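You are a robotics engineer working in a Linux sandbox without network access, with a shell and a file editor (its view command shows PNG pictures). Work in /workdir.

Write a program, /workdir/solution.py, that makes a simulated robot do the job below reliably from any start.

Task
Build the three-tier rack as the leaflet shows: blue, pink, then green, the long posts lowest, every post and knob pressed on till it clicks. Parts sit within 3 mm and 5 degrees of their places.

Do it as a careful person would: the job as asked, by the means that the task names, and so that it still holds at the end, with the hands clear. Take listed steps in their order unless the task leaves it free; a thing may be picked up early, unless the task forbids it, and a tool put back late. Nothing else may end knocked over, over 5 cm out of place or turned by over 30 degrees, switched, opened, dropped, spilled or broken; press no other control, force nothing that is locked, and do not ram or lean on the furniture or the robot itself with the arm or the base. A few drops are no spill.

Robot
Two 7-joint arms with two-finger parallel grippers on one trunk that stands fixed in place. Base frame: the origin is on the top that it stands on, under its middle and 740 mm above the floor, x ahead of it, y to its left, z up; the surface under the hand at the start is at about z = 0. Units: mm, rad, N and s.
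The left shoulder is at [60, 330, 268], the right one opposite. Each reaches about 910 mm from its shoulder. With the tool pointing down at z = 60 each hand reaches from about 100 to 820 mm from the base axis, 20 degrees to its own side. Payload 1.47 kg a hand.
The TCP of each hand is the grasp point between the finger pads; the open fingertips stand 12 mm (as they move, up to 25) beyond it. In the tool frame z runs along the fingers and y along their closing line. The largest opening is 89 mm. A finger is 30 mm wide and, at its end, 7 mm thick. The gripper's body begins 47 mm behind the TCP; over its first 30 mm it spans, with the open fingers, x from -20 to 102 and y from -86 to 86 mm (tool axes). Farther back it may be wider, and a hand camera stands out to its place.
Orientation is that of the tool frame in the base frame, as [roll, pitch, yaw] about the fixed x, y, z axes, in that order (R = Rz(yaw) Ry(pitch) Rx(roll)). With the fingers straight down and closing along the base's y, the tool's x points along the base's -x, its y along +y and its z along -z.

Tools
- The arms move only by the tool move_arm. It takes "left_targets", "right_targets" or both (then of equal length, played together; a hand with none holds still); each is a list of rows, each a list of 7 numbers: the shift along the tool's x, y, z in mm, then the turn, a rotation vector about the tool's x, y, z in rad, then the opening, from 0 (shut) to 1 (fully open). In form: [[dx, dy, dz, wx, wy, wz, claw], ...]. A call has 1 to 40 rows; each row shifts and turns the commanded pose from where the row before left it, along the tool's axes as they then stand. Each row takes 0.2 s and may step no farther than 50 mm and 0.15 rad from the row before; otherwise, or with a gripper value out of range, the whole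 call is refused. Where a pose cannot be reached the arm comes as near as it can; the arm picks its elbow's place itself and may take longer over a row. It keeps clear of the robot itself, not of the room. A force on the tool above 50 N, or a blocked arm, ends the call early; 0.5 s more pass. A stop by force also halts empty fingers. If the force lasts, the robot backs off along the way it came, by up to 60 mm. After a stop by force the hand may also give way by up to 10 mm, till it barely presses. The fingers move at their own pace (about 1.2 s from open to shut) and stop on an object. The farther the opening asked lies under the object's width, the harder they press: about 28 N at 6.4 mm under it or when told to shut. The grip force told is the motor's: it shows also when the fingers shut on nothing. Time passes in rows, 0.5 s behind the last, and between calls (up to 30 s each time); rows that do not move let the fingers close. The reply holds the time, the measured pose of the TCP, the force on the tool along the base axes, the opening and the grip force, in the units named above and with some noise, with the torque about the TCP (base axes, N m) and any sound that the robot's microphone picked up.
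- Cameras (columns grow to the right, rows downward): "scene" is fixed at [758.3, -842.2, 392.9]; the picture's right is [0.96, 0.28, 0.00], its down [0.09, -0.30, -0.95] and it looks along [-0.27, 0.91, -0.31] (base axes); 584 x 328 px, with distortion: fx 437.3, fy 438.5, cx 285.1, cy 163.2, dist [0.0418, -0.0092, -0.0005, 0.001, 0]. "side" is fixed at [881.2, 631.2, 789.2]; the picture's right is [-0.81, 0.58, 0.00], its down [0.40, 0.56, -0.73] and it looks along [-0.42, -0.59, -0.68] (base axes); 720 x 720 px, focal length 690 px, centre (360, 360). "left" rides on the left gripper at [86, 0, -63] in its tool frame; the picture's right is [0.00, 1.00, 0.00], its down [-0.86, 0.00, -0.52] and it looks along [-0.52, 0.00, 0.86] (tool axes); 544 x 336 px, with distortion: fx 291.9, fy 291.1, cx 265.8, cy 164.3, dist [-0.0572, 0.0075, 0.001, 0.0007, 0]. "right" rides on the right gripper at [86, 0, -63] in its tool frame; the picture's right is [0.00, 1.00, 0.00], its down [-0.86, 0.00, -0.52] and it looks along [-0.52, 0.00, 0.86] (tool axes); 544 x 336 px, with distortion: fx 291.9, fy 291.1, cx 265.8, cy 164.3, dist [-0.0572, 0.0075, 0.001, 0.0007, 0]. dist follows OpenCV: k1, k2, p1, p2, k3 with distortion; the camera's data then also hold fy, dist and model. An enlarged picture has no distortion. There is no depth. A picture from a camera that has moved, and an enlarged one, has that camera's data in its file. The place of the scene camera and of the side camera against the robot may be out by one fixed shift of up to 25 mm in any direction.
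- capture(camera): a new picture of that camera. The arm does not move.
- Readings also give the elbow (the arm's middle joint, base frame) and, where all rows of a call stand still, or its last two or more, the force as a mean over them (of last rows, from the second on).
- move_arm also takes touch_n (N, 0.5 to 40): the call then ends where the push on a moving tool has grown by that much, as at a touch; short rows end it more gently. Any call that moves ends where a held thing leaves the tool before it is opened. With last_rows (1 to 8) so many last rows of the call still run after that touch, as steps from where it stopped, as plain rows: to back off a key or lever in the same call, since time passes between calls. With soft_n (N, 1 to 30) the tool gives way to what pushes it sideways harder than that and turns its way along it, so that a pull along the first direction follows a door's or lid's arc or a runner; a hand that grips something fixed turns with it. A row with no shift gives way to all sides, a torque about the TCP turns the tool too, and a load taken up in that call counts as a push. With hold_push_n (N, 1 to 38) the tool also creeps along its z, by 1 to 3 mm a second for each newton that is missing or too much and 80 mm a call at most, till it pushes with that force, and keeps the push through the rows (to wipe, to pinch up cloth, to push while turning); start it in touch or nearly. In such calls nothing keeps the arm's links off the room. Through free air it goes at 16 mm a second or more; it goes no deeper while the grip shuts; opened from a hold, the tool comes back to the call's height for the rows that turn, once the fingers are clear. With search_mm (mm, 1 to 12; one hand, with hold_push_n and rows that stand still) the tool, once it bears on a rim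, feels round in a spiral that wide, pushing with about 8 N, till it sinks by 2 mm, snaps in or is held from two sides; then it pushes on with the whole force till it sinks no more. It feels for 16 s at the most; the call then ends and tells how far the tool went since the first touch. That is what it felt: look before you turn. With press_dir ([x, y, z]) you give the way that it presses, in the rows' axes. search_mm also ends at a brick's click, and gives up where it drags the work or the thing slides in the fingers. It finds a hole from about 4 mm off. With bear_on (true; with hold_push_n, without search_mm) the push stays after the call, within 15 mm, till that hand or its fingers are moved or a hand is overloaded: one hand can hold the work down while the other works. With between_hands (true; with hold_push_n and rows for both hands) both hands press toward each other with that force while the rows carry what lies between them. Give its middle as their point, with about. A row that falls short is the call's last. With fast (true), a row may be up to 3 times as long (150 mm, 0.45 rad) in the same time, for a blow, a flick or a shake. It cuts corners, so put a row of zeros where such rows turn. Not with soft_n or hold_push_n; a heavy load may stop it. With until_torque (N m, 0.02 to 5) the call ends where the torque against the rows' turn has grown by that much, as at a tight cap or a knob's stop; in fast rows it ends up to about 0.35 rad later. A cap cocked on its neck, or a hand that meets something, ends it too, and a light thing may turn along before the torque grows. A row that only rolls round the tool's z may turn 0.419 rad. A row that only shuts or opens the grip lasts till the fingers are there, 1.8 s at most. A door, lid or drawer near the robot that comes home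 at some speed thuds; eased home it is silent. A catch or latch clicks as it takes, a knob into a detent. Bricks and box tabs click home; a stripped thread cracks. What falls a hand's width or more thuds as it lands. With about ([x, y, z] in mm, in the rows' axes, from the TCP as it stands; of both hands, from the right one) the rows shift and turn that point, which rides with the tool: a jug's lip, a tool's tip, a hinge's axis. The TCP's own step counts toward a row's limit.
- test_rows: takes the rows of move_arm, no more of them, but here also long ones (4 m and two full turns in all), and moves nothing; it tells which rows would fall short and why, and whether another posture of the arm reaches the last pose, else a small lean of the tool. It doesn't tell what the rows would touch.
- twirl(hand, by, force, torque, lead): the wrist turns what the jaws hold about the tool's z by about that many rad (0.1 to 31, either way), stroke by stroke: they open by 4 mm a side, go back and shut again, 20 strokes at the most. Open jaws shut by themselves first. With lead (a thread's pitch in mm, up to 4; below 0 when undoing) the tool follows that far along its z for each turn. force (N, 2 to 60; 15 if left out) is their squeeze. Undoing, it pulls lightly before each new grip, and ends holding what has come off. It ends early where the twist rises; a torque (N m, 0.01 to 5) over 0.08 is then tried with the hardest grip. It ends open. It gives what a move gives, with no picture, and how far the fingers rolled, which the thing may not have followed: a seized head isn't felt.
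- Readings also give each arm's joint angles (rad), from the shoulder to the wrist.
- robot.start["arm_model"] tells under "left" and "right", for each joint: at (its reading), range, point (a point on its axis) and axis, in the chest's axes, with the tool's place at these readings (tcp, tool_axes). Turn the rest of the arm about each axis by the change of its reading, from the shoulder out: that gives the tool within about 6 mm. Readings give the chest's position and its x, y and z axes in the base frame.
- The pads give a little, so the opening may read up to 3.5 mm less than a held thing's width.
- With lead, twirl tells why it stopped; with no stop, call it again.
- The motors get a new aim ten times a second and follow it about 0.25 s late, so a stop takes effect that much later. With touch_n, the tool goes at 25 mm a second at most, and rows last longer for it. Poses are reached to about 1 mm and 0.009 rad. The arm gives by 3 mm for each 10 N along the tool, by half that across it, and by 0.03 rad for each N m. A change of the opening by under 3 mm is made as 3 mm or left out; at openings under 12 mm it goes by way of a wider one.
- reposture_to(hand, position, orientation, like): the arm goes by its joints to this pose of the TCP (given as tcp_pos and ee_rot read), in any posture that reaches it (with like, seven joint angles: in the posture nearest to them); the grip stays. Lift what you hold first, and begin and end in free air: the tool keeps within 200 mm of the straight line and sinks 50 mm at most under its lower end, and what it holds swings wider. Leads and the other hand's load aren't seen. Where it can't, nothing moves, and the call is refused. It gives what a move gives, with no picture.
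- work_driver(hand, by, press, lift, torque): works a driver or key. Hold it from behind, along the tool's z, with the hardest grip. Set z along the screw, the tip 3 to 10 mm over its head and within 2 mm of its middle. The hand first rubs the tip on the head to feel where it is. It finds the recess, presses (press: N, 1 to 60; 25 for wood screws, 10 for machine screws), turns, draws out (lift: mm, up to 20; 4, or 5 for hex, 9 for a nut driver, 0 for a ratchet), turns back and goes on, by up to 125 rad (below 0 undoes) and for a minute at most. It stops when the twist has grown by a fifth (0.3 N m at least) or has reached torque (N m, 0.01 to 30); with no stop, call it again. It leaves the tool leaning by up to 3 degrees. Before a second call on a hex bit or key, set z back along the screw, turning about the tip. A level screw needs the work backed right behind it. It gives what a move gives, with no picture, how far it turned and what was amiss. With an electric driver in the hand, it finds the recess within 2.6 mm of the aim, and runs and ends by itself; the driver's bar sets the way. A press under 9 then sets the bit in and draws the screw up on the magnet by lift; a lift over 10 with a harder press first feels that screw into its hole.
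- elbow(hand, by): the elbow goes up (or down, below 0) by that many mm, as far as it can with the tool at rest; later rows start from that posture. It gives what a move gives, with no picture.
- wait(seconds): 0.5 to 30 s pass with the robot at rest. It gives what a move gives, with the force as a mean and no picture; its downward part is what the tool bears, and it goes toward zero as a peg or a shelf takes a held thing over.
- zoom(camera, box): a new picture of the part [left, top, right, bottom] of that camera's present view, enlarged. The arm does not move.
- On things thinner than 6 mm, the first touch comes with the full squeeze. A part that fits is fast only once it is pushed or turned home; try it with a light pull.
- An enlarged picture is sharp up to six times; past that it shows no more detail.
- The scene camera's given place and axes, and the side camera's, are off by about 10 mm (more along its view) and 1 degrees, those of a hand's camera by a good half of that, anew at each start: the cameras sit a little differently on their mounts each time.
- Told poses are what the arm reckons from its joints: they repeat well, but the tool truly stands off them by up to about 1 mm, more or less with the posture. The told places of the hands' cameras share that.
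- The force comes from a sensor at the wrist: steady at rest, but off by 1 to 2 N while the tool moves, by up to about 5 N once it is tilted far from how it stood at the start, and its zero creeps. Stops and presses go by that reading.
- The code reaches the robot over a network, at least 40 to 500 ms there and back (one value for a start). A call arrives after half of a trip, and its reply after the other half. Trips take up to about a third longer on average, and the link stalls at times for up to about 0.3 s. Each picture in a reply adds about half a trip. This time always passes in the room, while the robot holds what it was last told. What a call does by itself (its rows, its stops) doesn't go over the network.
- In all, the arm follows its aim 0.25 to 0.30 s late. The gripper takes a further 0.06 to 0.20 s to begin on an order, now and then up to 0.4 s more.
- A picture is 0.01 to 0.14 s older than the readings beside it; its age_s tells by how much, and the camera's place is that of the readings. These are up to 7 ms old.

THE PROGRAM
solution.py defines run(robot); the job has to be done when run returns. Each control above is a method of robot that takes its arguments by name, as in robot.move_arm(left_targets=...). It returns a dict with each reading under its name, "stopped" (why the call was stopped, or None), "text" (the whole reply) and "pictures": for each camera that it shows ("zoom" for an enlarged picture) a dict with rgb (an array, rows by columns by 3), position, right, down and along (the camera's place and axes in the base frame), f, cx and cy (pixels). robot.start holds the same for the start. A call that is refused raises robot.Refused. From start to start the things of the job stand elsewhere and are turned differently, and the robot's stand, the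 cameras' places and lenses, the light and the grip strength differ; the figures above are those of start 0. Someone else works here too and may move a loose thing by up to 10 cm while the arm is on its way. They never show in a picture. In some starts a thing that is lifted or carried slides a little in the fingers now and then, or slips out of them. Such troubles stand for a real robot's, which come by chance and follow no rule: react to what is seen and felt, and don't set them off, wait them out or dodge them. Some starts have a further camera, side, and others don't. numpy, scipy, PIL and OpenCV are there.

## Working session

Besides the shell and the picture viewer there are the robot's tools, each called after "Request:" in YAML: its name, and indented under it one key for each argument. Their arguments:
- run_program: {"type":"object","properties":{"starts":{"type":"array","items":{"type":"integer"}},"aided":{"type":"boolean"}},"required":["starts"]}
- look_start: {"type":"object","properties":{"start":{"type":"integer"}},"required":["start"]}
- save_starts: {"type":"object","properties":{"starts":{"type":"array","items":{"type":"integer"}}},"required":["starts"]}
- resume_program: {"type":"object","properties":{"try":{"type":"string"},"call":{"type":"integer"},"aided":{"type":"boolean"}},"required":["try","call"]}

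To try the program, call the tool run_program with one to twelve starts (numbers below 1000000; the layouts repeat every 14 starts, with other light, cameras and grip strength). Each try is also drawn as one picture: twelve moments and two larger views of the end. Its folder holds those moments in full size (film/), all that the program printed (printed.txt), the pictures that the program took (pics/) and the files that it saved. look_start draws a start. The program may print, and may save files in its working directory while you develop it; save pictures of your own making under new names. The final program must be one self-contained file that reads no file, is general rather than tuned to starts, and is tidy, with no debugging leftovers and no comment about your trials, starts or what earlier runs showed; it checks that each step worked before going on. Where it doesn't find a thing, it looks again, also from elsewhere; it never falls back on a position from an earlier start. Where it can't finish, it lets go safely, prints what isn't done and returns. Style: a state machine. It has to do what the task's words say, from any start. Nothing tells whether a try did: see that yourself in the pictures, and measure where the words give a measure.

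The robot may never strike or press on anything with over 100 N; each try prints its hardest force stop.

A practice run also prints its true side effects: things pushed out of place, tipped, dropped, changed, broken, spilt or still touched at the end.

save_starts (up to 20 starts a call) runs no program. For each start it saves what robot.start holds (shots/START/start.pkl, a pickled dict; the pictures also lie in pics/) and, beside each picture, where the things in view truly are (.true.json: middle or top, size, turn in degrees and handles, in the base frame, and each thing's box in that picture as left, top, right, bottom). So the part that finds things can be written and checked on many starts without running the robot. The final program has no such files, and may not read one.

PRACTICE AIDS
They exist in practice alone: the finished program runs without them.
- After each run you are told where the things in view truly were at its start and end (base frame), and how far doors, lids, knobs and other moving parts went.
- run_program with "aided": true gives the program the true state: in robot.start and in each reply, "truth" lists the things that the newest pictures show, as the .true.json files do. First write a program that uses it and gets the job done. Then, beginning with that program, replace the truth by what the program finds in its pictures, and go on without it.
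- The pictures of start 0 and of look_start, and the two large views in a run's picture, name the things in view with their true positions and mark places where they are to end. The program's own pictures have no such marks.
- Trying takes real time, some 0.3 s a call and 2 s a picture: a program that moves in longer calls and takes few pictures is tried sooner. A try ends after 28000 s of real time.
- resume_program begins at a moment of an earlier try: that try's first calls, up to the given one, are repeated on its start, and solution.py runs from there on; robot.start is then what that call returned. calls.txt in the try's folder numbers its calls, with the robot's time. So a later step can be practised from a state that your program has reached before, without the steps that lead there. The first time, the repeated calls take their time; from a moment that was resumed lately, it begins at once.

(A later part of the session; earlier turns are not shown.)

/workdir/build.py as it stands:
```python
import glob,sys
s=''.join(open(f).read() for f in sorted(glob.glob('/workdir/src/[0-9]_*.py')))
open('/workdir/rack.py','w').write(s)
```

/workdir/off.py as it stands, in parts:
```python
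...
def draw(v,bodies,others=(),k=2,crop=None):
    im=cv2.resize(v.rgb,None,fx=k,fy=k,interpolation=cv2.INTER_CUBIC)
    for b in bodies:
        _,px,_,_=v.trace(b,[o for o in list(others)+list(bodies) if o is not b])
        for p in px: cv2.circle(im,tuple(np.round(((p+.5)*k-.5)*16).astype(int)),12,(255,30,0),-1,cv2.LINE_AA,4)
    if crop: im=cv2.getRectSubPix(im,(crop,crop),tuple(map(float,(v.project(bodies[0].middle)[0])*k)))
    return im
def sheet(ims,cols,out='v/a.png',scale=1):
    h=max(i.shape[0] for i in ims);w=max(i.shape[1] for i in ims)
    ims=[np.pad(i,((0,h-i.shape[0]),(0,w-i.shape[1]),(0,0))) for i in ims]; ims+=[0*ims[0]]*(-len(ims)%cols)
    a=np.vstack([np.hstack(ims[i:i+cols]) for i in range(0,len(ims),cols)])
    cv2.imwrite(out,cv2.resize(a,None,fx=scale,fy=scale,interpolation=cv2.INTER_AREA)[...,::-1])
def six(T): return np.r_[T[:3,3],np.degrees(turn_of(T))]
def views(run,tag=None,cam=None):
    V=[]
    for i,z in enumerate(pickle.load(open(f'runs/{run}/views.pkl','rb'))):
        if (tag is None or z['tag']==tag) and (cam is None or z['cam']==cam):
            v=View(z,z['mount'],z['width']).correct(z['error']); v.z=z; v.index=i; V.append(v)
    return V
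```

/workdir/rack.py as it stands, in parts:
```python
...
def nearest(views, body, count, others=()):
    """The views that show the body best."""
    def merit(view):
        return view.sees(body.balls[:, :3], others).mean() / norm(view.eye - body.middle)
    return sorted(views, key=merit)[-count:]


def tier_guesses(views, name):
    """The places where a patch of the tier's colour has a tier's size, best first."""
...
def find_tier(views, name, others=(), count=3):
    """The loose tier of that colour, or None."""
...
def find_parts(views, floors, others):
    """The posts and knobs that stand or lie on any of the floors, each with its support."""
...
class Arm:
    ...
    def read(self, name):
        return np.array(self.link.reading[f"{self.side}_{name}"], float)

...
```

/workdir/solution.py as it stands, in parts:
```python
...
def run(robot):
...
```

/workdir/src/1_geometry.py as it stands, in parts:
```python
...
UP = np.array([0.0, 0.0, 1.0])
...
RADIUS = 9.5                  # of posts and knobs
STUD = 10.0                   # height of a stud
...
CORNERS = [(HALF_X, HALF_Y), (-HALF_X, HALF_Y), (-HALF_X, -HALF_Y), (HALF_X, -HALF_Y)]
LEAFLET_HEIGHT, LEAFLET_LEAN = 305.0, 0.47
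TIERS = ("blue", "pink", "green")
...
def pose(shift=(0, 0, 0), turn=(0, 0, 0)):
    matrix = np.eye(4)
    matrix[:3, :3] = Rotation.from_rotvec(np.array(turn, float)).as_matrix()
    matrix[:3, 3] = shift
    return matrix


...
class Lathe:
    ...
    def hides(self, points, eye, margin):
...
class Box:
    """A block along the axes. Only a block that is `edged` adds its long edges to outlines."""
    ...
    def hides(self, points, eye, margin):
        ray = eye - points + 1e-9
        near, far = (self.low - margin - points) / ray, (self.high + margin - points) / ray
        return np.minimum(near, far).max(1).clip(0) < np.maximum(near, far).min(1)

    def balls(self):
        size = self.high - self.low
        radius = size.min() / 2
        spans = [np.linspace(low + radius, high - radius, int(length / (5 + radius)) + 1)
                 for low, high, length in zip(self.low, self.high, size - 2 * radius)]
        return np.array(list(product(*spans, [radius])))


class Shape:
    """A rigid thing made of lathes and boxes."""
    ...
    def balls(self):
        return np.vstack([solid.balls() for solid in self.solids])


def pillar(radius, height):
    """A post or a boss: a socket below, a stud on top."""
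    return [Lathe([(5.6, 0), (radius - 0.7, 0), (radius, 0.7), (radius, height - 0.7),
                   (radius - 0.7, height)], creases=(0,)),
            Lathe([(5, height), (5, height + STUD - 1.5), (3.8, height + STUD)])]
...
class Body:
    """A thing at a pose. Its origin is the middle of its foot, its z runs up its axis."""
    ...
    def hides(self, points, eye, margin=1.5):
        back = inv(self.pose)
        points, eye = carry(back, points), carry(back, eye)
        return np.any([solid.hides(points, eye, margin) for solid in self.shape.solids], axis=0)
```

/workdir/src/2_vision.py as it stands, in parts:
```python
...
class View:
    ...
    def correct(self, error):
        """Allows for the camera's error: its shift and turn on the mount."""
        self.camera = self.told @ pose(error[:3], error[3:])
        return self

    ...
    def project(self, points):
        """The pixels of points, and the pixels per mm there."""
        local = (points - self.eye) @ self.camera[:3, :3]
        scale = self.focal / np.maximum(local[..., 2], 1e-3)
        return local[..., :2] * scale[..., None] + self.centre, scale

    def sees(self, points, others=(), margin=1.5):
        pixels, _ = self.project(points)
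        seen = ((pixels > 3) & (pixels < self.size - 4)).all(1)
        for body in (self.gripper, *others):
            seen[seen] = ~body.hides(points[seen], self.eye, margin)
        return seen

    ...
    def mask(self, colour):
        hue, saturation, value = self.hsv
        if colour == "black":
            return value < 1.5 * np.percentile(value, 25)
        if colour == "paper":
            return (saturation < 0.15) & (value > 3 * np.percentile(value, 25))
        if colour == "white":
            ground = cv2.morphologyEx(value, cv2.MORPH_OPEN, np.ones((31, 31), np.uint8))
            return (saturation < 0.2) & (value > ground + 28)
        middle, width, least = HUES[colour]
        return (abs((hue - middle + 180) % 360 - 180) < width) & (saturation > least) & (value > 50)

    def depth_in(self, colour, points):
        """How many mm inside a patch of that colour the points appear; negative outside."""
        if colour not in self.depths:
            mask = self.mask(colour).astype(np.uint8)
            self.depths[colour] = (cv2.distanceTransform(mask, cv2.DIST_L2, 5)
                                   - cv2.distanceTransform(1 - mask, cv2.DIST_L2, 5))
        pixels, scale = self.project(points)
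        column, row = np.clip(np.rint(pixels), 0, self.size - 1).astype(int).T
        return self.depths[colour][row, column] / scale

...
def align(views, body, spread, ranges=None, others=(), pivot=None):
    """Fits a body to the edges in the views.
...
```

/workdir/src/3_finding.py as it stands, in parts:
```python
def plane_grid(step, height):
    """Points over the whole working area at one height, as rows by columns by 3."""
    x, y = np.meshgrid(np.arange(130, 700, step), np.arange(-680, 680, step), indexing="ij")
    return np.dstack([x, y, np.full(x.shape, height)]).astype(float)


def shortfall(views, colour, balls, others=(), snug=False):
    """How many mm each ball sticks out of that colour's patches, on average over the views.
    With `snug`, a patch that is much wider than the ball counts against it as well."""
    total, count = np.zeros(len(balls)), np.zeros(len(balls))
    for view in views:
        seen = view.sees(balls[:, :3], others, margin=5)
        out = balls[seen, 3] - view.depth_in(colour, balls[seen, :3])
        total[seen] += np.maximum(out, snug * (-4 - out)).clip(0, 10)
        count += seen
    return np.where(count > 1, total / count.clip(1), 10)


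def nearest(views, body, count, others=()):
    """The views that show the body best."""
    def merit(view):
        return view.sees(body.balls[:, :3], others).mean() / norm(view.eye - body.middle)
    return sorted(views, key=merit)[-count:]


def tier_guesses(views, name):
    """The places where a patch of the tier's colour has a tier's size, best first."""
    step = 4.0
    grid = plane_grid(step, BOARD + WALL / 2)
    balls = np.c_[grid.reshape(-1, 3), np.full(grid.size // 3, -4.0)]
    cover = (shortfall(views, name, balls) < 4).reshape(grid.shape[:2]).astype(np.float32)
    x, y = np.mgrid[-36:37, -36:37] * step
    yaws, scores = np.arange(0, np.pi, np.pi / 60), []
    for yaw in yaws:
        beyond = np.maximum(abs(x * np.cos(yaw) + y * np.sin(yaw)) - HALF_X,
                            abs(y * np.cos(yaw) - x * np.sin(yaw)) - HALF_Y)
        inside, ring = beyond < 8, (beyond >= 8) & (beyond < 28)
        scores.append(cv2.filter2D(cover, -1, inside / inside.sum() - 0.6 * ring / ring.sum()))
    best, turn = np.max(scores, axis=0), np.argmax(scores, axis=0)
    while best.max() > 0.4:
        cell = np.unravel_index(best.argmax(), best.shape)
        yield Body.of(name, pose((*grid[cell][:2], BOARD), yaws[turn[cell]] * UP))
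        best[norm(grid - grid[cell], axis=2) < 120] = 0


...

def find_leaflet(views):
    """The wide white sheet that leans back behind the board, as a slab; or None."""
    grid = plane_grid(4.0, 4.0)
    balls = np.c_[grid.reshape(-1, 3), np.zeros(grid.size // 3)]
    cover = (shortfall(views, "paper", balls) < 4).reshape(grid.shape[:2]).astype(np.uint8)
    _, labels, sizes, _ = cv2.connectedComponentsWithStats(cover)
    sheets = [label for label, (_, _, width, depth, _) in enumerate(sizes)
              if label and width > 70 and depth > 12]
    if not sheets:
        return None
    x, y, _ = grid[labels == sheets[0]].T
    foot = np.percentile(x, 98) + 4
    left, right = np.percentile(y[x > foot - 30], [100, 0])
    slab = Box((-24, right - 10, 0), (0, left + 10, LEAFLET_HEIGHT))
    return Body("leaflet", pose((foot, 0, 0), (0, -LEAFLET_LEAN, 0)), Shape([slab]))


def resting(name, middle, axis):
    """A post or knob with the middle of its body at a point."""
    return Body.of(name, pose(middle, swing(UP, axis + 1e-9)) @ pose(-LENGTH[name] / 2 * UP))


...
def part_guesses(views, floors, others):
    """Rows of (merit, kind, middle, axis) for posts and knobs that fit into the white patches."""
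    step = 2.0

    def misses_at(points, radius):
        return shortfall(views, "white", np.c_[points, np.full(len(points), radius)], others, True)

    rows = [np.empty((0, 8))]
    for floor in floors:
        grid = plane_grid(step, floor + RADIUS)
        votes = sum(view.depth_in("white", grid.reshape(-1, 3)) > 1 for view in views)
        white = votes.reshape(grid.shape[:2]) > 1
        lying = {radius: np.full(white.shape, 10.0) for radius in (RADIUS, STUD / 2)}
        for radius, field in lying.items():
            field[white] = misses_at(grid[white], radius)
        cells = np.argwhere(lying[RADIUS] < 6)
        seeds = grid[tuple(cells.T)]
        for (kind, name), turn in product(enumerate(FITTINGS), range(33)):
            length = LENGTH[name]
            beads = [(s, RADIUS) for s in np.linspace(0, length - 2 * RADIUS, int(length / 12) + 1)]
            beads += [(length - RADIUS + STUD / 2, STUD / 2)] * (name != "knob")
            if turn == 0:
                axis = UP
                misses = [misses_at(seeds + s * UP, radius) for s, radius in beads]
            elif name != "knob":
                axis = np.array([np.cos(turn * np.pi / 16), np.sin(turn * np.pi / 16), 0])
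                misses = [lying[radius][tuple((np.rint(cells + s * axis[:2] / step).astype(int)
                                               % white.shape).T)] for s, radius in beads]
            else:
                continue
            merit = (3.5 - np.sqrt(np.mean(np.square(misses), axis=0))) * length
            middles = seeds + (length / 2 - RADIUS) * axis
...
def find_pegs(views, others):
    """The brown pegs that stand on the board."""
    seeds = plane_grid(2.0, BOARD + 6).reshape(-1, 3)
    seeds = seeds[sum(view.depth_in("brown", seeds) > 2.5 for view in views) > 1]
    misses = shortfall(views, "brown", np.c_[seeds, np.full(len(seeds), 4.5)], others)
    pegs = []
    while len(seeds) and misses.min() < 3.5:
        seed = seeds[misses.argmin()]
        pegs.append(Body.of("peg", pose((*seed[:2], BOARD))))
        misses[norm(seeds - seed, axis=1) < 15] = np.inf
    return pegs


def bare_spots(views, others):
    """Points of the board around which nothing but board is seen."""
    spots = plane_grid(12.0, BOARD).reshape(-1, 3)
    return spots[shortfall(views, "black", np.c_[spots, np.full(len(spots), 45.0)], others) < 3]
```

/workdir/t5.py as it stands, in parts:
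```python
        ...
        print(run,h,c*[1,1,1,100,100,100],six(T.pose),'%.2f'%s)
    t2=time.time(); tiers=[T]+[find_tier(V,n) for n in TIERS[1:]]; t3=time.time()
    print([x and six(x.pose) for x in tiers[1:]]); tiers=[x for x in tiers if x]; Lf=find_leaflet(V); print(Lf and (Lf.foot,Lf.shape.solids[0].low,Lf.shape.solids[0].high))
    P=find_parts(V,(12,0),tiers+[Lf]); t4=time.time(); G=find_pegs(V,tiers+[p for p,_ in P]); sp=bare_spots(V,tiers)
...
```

```bash
cd /workdir && python3 - <<'E'
s=open('/workdir/src/3_finding.py').read()
a=s.index('def find_leaflet'); b=s.index('def resting')
s=s[:a]+'''def find_leaflet(views):
    """The wide white sheet that leans back behind the board, found by its lower edge; or None."""
    step = 4.0
    grid = plane_grid(step, 4.0)
    balls = np.c_[grid.reshape(-1, 3), np.zeros(grid.size // 3)]
    cover = (shortfall(views, "white", balls) < 4).reshape(grid.shape[:2]).astype(np.float32)
    edge = np.outer([1] * 10 + [-2] * 5, np.ones(int(LEAFLET_WIDTH / step)))
    scores = cv2.filter2D(cover, -1, edge / edge.clip(0).sum(), anchor=(edge.shape[1] // 2, 10))
    if scores.max() < 0.3:
        return None
    foot = grid[np.unravel_index(scores.argmax(), scores.shape)]
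    slab = Box((-20, -LEAFLET_WIDTH / 2 - 12, -10), (4, LEAFLET_WIDTH / 2 + 12, LEAFLET_HEIGHT))
    return Body("leaflet", pose(foot, (0, -LEAFLET_LEAN, 0)), Shape([slab]))


'''+s[b:]
open('/workdir/src/3_finding.py','w').write(s)
s=open('/workdir/src/2_vision.py').read()
s=s.replace('''        if colour == "paper":
            return (saturation < 0.15) & (value > 3 * np.percentile(value, 25))
''','')
open('/workdir/src/2_vision.py','w').write(s)
s=open('/workdir/src/1_geometry.py').read()
s=s.replace('LEAFLET_HEIGHT, LEAFLET_LEAN = 305.0, 0.47','LEAFLET_WIDTH, LEAFLET_HEIGHT, LEAFLET_LEAN = 420.0, 300.0, 0.47')
open('/workdir/src/1_geometry.py','w').write(s)
E
sed -i 's/print(Lf and (Lf.foot.*$/print(Lf.foot)/' t5.py; python3 build.py; python3 t5.py
```

```text
007_start40 left [-1.87  4.76  7.65  0.57  0.87  0.14] [409.5   44.64  12.27   0.22   0.05  89.95] 0.86
007_start40 right [ 2.59  1.29 -5.6   0.8   0.07 -0.13] [409.96  45.12  12.61   0.26   0.05  90.06] 0.88
[array([389.88, 324.71,  12.74,   0.66,   0.5 ,  89.91]), array([ 361.56, -329.27,   12.78,    0.04,    0.2 ,  171.93])]
[266. -24.   4.]
   12 pi 1.00 e0.8 a-0; gr 1.00 e1.0 a180; lo 0.92 e0.9; lo 0.93 e0.6; lo 0.91 e1.0; lo 0.92 e0.5; sh 1.00 e0.4 a-0; sh 0.94 e0.4 a0; sh 0.92 e0.7 a-1; sh 0.89 e0.1 a-0; kn 0.94 e0.5; kn 1.00 e1.0; kn 0.92 e0.7; kn 0.94 e0.6 pegs 5 spots 139 times [ 0.99  4.42  1.89 18.66  0.31]
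007_start41 left [-4.89 -2.    4.03  0.58 -0.72 -0.33] [410.   -55.05  12.69   0.09   0.05  89.97] 0.87
007_start41 right [-1.19  2.73 -1.75  1.16  0.55  0.7 ] [410.19 -54.68  12.45   0.15   0.05  90.01] 0.87
[None, None]
[262. -28.   4.]
   12 lo 0.91 e0.7; lo 0.91 e0.9; lo 0.92 e0.9; lo 0.91 e0.9; sh 0.97 e0.8 a90; sh 0.88 e1.0 a-90; sh 0.88 e0.9 a-90; sh 0.94 e1.8 a-89; kn 1.00 e0.7; kn 0.98 e0.6; kn 0.99 e0.7; kn 0.98 e0.8 pegs 4 spots 98 times [ 0.81  3.99  1.87 10.58  0.25]Traceback (most recent call last):
  File "/workdir/t5.py", line 11, in <module>
    c,T,s=calibrate(views(run,'cal',h)+nearest(S,blue,3),blue)
                                       ~~~~~~~^^^^^^^^^^
  File "/workdir/rack.py", line 525, in nearest
    return sorted(views, key=merit)[-count:]
           ~~~~~~^^^^^^^^^^^^^^^^^^
  File "/workdir/rack.py", line 524, in merit
    return view.sees(body.balls[:, :3], others).mean() / norm(view.eye - body.middle)
                     ^^^^^^^^^^
AttributeError: 'NoneType' object has no attribute 'balls'
```

```bash
cd /workdir && python3 - <<'E'
from off import *
import cProfile,pstats
for run,n in(('008_start42','blue'),('007_start41','pink'),('007_start41','green')):
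    V=views(run,'survey')
    for g in tier_guesses(V,n):
        for k in (1,3):
            b,s=align(nearest(V,g,k),g,(20, 20, 5, 0.1, 0.1, 0.2),{0: (16, 2), 1: (16, 2), 2: (6, 6), 5: (0.1, 0.025)})
            print(run,n,six(g.pose),six(b.pose),s)
for v in V: v.correct(np.array([-4.89,-2.,4.03,.0058,-.0072,-.0033] if v.z['cam']=='left' else [-1.19,2.73,-1.75,.0116,.0055,.007]))
ims=[]
for n in('pink','green'):
  for g in tier_guesses(V,n):
    W=nearest(V,g,3); b,s=align(W,g,(20, 20, 5, 0.1, 0.1, 0.2),{0: (16, 2), 1: (16, 2), 2: (6, 6), 5: (0.1, 0.025)})
    print(run,n,six(g.pose),six(b.pose),s); ims+=[draw(v,[b],k=1) for v in W]
sheet(ims,3)
O=[find_tier(V,'blue'),find_leaflet(V)]
cProfile.run('find_parts(V,(12,0),O)','/tmp/p'); pstats.Stats('/tmp/p').sort_stats('cumtime').print_stats(14)
E
```

```text
008_start42 blue [ 266. -528.   12.    0.    0.  129.] [ 264.98 -536.3    10.41   -2.55    1.73  134.58] 0.1951219512195122
008_start42 blue [ 266. -528.   12.    0.    0.  129.] [ 263.39 -537.7     9.99   -2.72    1.9   130.12] 0.2140077821011673
008_start42 blue [402.  36.  12.   0.   0.  99.] [410.05  50.62  10.98  -2.39   1.62  93.16] 0.40671641791044777
008_start42 blue [402.  36.  12.   0.   0.  99.] [401.31  43.55  10.4   -0.07  -1.77  92.37] 0.33424657534246577
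007_start41 pink [366. 216.  12.   0.   0.  93.] [386.1  216.63  17.07   0.75   0.22  89.71] 0.8116438356164384
007_start41 pink [366. 216.  12.   0.   0.  93.] [386.4  217.06  16.85   0.87   0.97  89.82] 0.8038740920096852
007_start41 green [ 346. -400.   12.    0.    0.  111.] [ 333.73 -400.6    12.5     1.14    0.2   108.56] 0.814935064935065
007_start41 green [ 346. -400.   12.    0.    0.  111.] [ 334.2  -400.42   11.88    0.17   -0.55  108.61] 0.7344701583434835
007_start41 green [130. 120.  12.   0.   0.   0.] [116.2  117.44  14.34   1.05  -3.3   -3.79] 0.5644444444444444
007_start41 green [130. 120.  12.   0.   0.   0.] [143.69 125.89   6.36  -2.48   3.01  -0.26] 0.282312925170068
007_start41 pink [386. 224.  12.   0.   0.  99.] [390.04 224.8   12.82   0.25   0.25  89.98] 0.89375
007_start41 green [ 330. -400.   12.    0.    0.   96.] [ 326.59 -398.15   11.89   -1.31   -0.4   102.66] 0.3684210526315789
007_start41 green [130. 128.  12.   0.   0.   6.] [125.39 131.38  15.01  -0.29  -1.84   0.52] 0.32786885245901637Traceback (most recent call last):
  File "<stdin>", line 17, in <module>
    return _pyprofile._Utils(Profile).run(statement, filename, sort)
           ~~~~~~~~~~~~~~~~~~~~~~~~~~~~~~^^^^^^^^^^^^^^^^^^^^^^^^^^^
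    prof.run(statement)
    ~~~~~~~~^^^^^^^^^^^
    return self.runctx(cmd, dict, dict)
           ~~~~~~~~~~~^^^^^^^^^^^^^^^^^
    exec(cmd, globals, locals)
    ~~~~^^^^^^^^^^^^^^^^^^^^^^
  File "<string>", line 1, in <module>
  File "/workdir/rack.py", line 634, in find_parts
    guesses, found = part_guesses(views, floors, others), []
                     ~~~~~~~~~~~~^^^^^^^^^^^^^^^^^^^^^^^
  File "/workdir/rack.py", line 610, in part_guesses
    field[white] = misses_at(grid[white], radius)
                   ~~~~~~~~~^^^^^^^^^^^^^^^^^^^^^
  File "/workdir/rack.py", line 601, in misses_at
    return shortfall(views, "white", np.c_[points, np.full(len(points), radius)], others, True)
  File "/workdir/rack.py", line 514, in shortfall
    seen = view.sees(balls[:, :3], others, margin=5)
  File "/workdir/rack.py", line 306, in sees
    seen[seen] = ~body.hides(points[seen], self.eye, margin)
                  ^^^^^^^^^^
AttributeError: 'NoneType' object has no attribute 'hides'
```

```bash
cd /workdir && python3 - <<'E'
s=open('/workdir/src/3_finding.py').read()
s=s.replace('''    balls = np.c_[grid.reshape(-1, 3), np.full(grid.size // 3, -4.0)]
    cover = (shortfall(views, name, balls) < 4).reshape(grid.shape[:2]).astype(np.float32)
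''','''    cover = 1 - (shortfall(views, name, grid, 2.0) / 5).clip(0, 1)
''')
s=s.replace('''    balls = np.c_[grid.reshape(-1, 3), np.zeros(grid.size // 3)]
    cover = (shortfall(views, "white", balls) < 4).reshape(grid.shape[:2]).astype(np.float32)
''','''    cover = 1.0 * (shortfall(views, "white", grid, 0.0) < 4)
''')
s=s.replace('beyond < 8, (beyond >= 8) & (beyond < 28)','beyond < 3, (beyond >= 3) & (beyond < 24)').replace('5: (0.1, 0.025)}','5: (0.125, 0.025)}')
a=s.index('def shortfall'); b=s.index('def nearest')
s=s[:a]+'''def shortfall(views, colour, points, radius, others=(), snug=False):
    """How many mm a ball at each point sticks out of that colour's patches, 10 at the most, as a
    mean over the views. With `snug`, a patch much wider than the ball counts against it too."""
    flat = points.reshape(-1, 3)
    outs = [radius - view.depth_in(colour, flat) for view in views]
    hopeful = np.flatnonzero(sum(out < 5 for out in outs) > 1)
    total, count = np.zeros(len(flat)), np.zeros(len(flat))
    for view, out in zip(views, outs):
        seen = hopeful[view.sees(flat[hopeful], others, margin=4)]
        total[seen] += np.maximum(out[seen], snug * (-4 - out[seen])).clip(0, 10)
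        count[seen] += 1
    return np.where(count > 1, total / count.clip(1), 10).reshape(points.shape[:-1])


'''+s[b:]
a=s.index('    step = 2.0\n'); b=s.index('        cells = np.argwhere')
s=s[:a]+'''    step = 2.0
    rows = [np.empty((0, 8))]
    for floor in floors:
        grid = plane_grid(step, floor + RADIUS)
        lying = {radius: shortfall(views, "white", grid, radius, others, snug=True)
                 for radius in (RADIUS, STUD / 2)}
'''+s[b:]
s=s.replace('''[misses_at(seeds + s * UP, radius) for s, radius in beads]''','''[shortfall(views, "white", seeds + s * UP, radius, others, snug=True)
                          for s, radius in beads]''')
s=s.replace('''    seeds = seeds[sum(view.depth_in("brown", seeds) > 2.5 for view in views) > 1]
    misses = shortfall(views, "brown", np.c_[seeds, np.full(len(seeds), 4.5)], others)
''','''    misses = shortfall(views, "brown", seeds, 6.0, others, snug=True)
''').replace('while len(seeds) and misses.min() < 3.5','while misses.min() < 4.5')
s=s.replace('np.c_[spots, np.full(len(spots), 45.0)]','spots, 45.0')
open('/workdir/src/3_finding.py','w').write(s)
s=open('/workdir/src/2_vision.py').read()
s=s.replace('''                                   - cv2.distanceTransform(1 - mask, cv2.DIST_L2, 5))
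        pixels, scale = self.project(points)
        column, row = np.clip(np.rint(pixels), 0, self.size - 1).astype(int).T
''','''                                   - cv2.distanceTransform(1 - mask, cv2.DIST_L2, 5))
        pixels, scale = self.project(points)
        column, row = np.clip(np.rint(pixels), 0, self.size - 1).astype(int).T
''').replace('''            self.depths[colour] = (cv2.distanceTransform(mask, cv2.DIST_L2, 5)
                                   - cv2.distanceTransform(1 - mask, cv2.DIST_L2, 5))
''','''            inside, outside = (cv2.distanceTransform(m, cv2.DIST_L2, 5) for m in (mask, 1 - mask))
            self.depths[colour] = np.pad((inside - outside)[1:-1, 1:-1].clip(-999, 999), 1,
                                         constant_values=-999)
''')
open('/workdir/src/2_vision.py','w').write(s)
s=open('/workdir/src/1_geometry.py').read()
s=s.replace('''        return np.any([solid.hides(points, eye, margin) for solid in self.shape.solids], axis=0)
''','''        hidden = self.shape.bounds.hides(points, eye, margin)
        if hidden.any():
            near = points[hidden]
            hidden[hidden] = np.any([s.hides(near, eye, margin) for s in self.shape.solids], axis=0)
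        return hidden
''')
s=s.replace('''        return np.vstack([solid.balls() for solid in self.solids])
''','''        return np.vstack([solid.balls() for solid in self.solids])

    @cached_property
    def bounds(self):
        centres, radii = self.balls[:, :3], self.balls[:, 3:]
        return Box((centres - radii).min(0), (centres + radii).max(0))
''')
s=s.replace('int(length / (5 + radius)) + 1)','int(np.ceil(length / (5 + radius))) + 1)')
open('/workdir/src/1_geometry.py','w').write(s)
E
python3 build.py; python3 t5.py; python3 -m cProfile -s cumtime t5.py 008_start42 | head -40 | cut -c1-140 | tail -26; python3 t5.py >/dev/null
```

```text
007_start40 left [-1.88  4.76  7.66  0.57  0.87  0.14] [409.5   44.64  12.26   0.22   0.05  89.94] 0.86
007_start40 right [ 2.59  1.3  -5.6   0.8   0.07 -0.13] [409.96  45.12  12.61   0.26   0.05  90.06] 0.88
[array([389.97, 324.77,  12.97,   0.44,   0.31,  89.96]), array([ 361.55, -329.26,   12.8 ,    0.07,    0.17,  171.93])]
[266. -20.   4.]
     6577    2.047    0.000    2.051    0.000 rack.py:305(project)
        3    0.004    0.001    1.969    0.656 rack.py:559(find_tier)
       71    0.004    0.000    1.317    0.019 __init__.py:1(<module>)
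        6    0.023    0.004    1.126    0.188 rack.py:540(tier_guesses)
       13    0.022    0.002    1.059    0.081 rack.py:519(shortfall)
      163    0.009    0.000    0.894    0.005 rack.py:351(trace)
      140    0.007    0.000    0.885    0.006 rack.py:414(match)
    27730    0.798    0.000    0.798    0.000 {method 'reduce' of 'numpy.ufunc' objects}
      163    0.032    0.000    0.744    0.005 rack.py:170(outline)
      181    0.646    0.004    0.646    0.004 {filter2D}
      333    0.028    0.000    0.645    0.002 rack.py:311(sees)
      693    0.015    0.000    0.591    0.001 rack.py:266(hides)
        1    0.000    0.000    0.567    0.567 rack.py:636(find_parts)
        1    0.001    0.001    0.567    0.567 rack.py:606(part_guesses)
     4964    0.151    0.000    0.559    0.000 rack.py:151(hides)
     1304    0.133    0.000    0.531    0.000 rack.py:88(outline)
      130    0.048    0.000    0.520    0.004 rack.py:340(depth_in)
    629/1    0.003    0.000    0.511    0.511 <frozen importlib._bootstrap>:1349(_find_and_load)
    627/1    0.002    0.000    0.511    0.511 <frozen importlib._bootstrap>:1304(_find_and_load_unlocked)
    600/1    0.002    0.000    0.511    0.511 <frozen importlib._bootstrap>:911(_load_unlocked)
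    490/1    0.001    0.000    0.511    0.511 <frozen importlib._bootstrap_external>:1017(exec_module)
   1474/3    0.002    0.000    0.511    0.170 <frozen importlib._bootstrap>:480(_call_with_frames_removed)
        1    0.000    0.000    0.510    0.510 off.py:1(<module>)
     7990    0.005    0.000    0.480    0.000 {method 'clip' of 'numpy.ndarray' objects}
     8176    0.476    0.000    0.476    0.000 _methods.py:98(_clip)
       23    0.129    0.006    0.453    0.020 rack.py:379(edge_maps)Traceback (most recent call last):
  File "/workdir/t5.py", line 16, in <module>
    P=find_parts(V,(12,0),tiers+[Lf]); t4=time.time(); G=find_pegs(V,tiers+[p for p,_ in P]); sp=bare_spots(V,tiers)
  File "/workdir/rack.py", line 638, in find_parts
    guesses, found = part_guesses(views, floors, others), []
                     ~~~~~~~~~~~~^^^^^^^^^^^^^^^^^^^^^^^
  File "/workdir/rack.py", line 627, in part_guesses
    % white.shape).T)] for s, radius in beads]
      ^^^^^
NameError: name 'white' is not defined
Traceback (most recent call last):
  File "/workdir/t5.py", line 16, in <module>
    P=find_parts(V,(12,0),tiers+[Lf]); t4=time.time(); G=find_pegs(V,tiers+[p for p,_ in P]); sp=bare_spots(V,tiers)
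  File "/workdir/rack.py", line 638, in find_parts
    guesses, found = part_guesses(views, floors, others), []
                     ~~~~~~~~~~~~^^^^^^^^^^^^^^^^^^^^^^^
  File "/workdir/rack.py", line 627, in part_guesses
    % white.shape).T)] for s, radius in beads]
      ^^^^^
NameError: name 'white' is not defined
```

View /workdir/v/a.png

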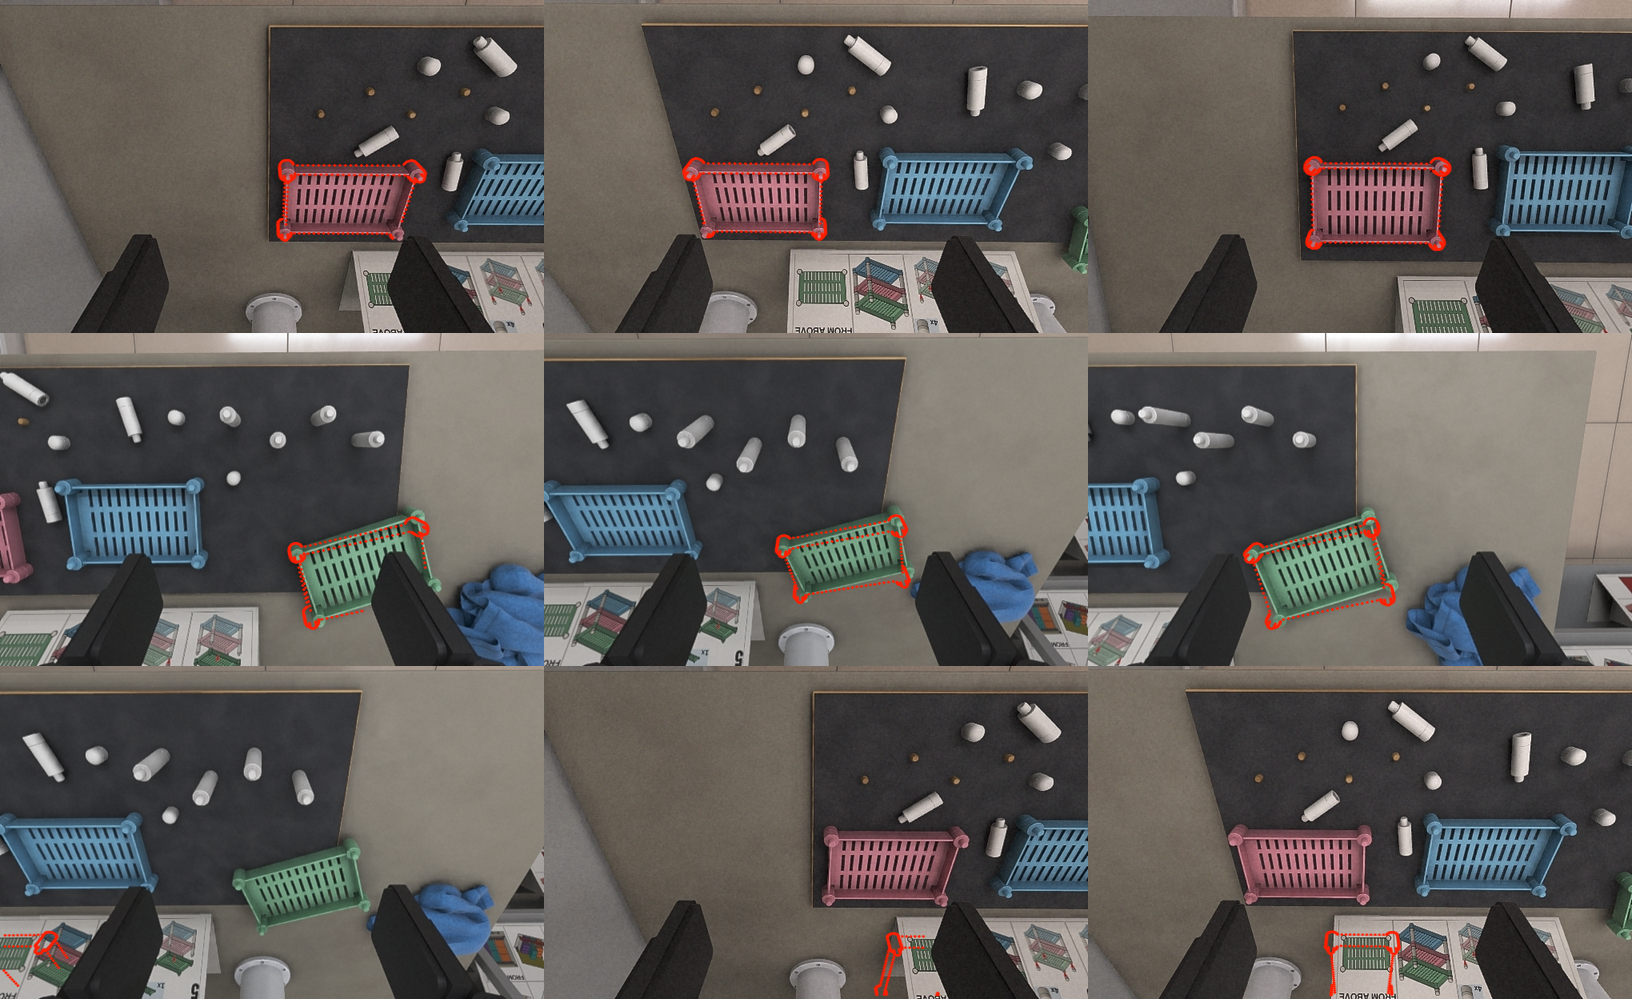

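```bash
cd /workdir && sed -i 's/% white.shape)/% grid.shape[:2])/' src/3_finding.py && sed -i 's/blue=find_tier(V,.blue.,count=1)/Lf=find_leaflet(V); blue=find_tier(V,"blue",[Lf],count=1)/; s/find_tier(V,n) /find_tier(V,n,[Lf]) /; s/print(\[x and six(x.pose) for x in tiers\[1:\]\]); //; s/; print(Lf.foot)//' t5.py && python3 build.py && python3 t5.py
```

```text
007_start40 left [-1.88  4.76  7.66  0.57  0.87  0.14] [409.5   44.64  12.26   0.22   0.05  89.94] 0.86
007_start40 right [ 2.59  1.3  -5.6   0.8   0.07 -0.13] [409.96  45.12  12.61   0.26   0.05  90.06] 0.88
   12 pi 1.00 e1.0 a-0; gr 1.00 e1.0 a180; lo 0.92 e0.9; lo 0.93 e0.6; lo 0.91 e1.0; lo 0.92 e0.5; sh 1.00 e0.4 a-0; sh 0.94 e0.4 a0; sh 0.92 e0.7 a-1; sh 0.89 e0.1 a-0; kn 0.94 e0.5; kn 1.00 e1.0; kn 0.90 e0.7; kn 0.94 e0.6 pegs 5 spots 138 times [0.71 4.19 1.18 7.59 0.2 ]
007_start41 left [-4.88 -1.99  4.03  0.58 -0.72 -0.33] [410.   -55.04  12.69   0.09   0.05  89.97] 0.87
007_start41 right [-1.2   2.73 -1.75  1.16  0.55  0.7 ] [410.19 -54.68  12.45   0.16   0.05  90.01] 0.87
   12 pi 1.00 e0.9 a-0; gr 1.00 e0.4 a-180; lo 0.91 e0.7; lo 0.91 e0.9; lo 0.92 e0.9; lo 0.91 e0.9; sh 0.96 e0.8 a90; sh 0.88 e1.0 a-90; sh 0.88 e0.9 a-90; sh 0.94 e1.8 a-89; kn 1.00 e0.7; kn 0.98 e0.6; kn 0.99 e0.7; kn 0.97 e0.8 pegs 4 spots 96 times [0.66 3.81 1.2  6.71 0.2 ]
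008_start42 left [-2.09 -0.9   5.8   0.59  0.63 -0.65] [410.74  44.12  13.23  -0.1    0.06  89.93] 0.87
008_start42 right [-1.09 -5.2  -7.51  0.05  0.13  0.48] [409.7   45.91  14.19   0.18   0.05  90.04] 0.86
   13 pi 1.00 e1.4 a180; gr 1.00 e2.2 a0; lo 0.93 e2.1; lo 0.93 e2.1; lo 0.92 e2.1; lo 0.91 e2.0; sh 0.92 e1.2 a-0; sh 0.85 e1.8 a-0; sh 0.92 e1.5 a-0; sh 0.97 e1.1 a0; lo 0.73 e272.1 a-178; kn 0.99 e1.2; kn 0.98 e1.1; kn 0.85 e1.9; kn 0.93 e1.9 pegs 4 spots 80 times [0.69 4.08 1.32 6.78 0.19]
008_start44 left [ 6.21 -1.55 -1.57  1.   -0.71 -0.16] [409.8   44.87  13.14   0.24   0.13  90.07] 0.85
008_start44 right [ 0.28  2.83  2.92 -0.77  0.17 -0.51] [410.16  45.56  13.06   0.12   0.07  90.09] 0.87
   15 pi 1.00 e2.1 a-180; gr 1.00 e1.2 a-179; lo 0.94 e1.2; lo 0.93 e1.3; lo 0.91 e1.1; sh 0.89 e0.8 a0; sh 0.92 e1.1 a-0; sh 0.89 e0.9; lo 0.91 e0.9; sh 0.96 e0.7 a0; sh 0.62 e699.0 a-180; kn 0.99 e1.3; kn 0.96 e0.8; kn 0.93 e0.4; kn 0.93 e0.3; lo 0.63 e437.2 a179; sh 0.64 e225.4 a-92 pegs 4 spots 163 times [0.72 4.09 1.25 8.84 0.2 ]
008_start48 left [-2.48 -5.14  3.37 -0.21 -0.48 -0.09] [409.88 -55.6   11.52   0.12   0.14  89.82] 0.85
008_start48 right [-2.41 -3.73 -3.85 -0.36 -0.41 -0.74] [410.46 -55.48  12.75  -0.02   0.19  89.93] 0.84
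   12 pi 1.00 e1.1 a-0; gr 1.00 e1.4 a180; lo 0.90 e1.0; lo 0.89 e1.0; lo 0.91 e1.1; lo 0.84 e0.8; sh 0.99 e1.6 a90; sh 0.90 e0.4 a-90; sh 0.97 e1.1 a-90; sh 0.94 e1.9 a-91; kn 0.94 e0.9; kn 0.85 e1.1; kn 0.91 e1.0; kn 0.97 e0.8 pegs 5 spots 21 times [0.69 3.87 1.34 6.94 0.2 ]
008_start51 left [ 3.49  6.51 -1.79  0.71 -0.16  0.3 ] [409.43  45.82  13.42   0.25   0.08  90.11] 0.87
008_start51 right [-3.73  8.22 -2.67  0.15  1.37 -0.73] [409.24  44.74  14.49   0.09   0.23  89.87] 0.83
   13 pi 1.00 e1.9 a0; gr 1.00 e3.1 a0; lo 0.83 e2.7; lo 0.91 e2.5; lo 0.86 e2.5; lo 0.89 e2.9; sh 0.98 e2.2 a0; sh 0.91 e1.7 a-0; sh 0.95 e2.1 a-1; sh 0.94 e1.9 a1; kn 0.84 e2.4; kn 0.72 e2.1; kn 0.73 e1.0; kn 0.99 e1.7; sh 0.76 e21.6 a-179 pegs 5 spots 73 times [0.72 4.18 1.3  8.05 0.21]
008_start52 left [ 2.48  6.9  -9.13  1.21 -0.22 -0.72] [409.52  -4.8   13.65   0.21   0.12  90.  ] 0.86
008_start52 right [-1.47 -3.61  4.96 -0.17  0.47  0.8 ] [409.96  -4.4   13.14   0.15   0.06  90.  ] 0.85
   12 pi 1.00 e2.0 a180; gr 1.00 e0.7 a0; lo 0.92 e1.0; lo 0.88 e1.2; lo 0.91 e1.1; sh 0.95 e0.8 a90; sh 0.92 e2.2 a-90; lo 0.88 e1.0; sh 0.95 e2.1 a90; sh 0.94 e1.2 a-90; kn 0.96 e1.6; kn 0.94 e1.9; kn 0.93 e1.8; kn 0.93 e1.2 pegs 4 spots 60 times [0.69 3.9  1.26 4.24 0.25]
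008_start53 left [-0.53  2.8   5.74 -0.77  0.51 -0.13] [410.13 -54.98  12.69   0.16   0.05  89.96] 0.87
008_start53 right [-1.91 -4.5   7.81  0.27  0.31  0.44] [410.27 -54.97  13.21   0.17   0.09  89.87] 0.86
   12 pi 1.00 e0.9 a180; gr 1.00 e0.6 a-0; lo 0.91 e0.7; lo 0.92 e0.7; lo 0.92 e0.9; lo 0.91 e0.6; sh 0.91 e0.9 a-1; sh 0.99 e0.5 a1; sh 0.92 e0.9 a-1; sh 0.88 e0.7 a1; kn 0.98 e0.7; kn 0.98 e0.6; kn 0.97 e0.7; kn 0.93 e0.8 pegs 6 spots 142 times [0.75 4.22 1.31 5.96 0.22]
```

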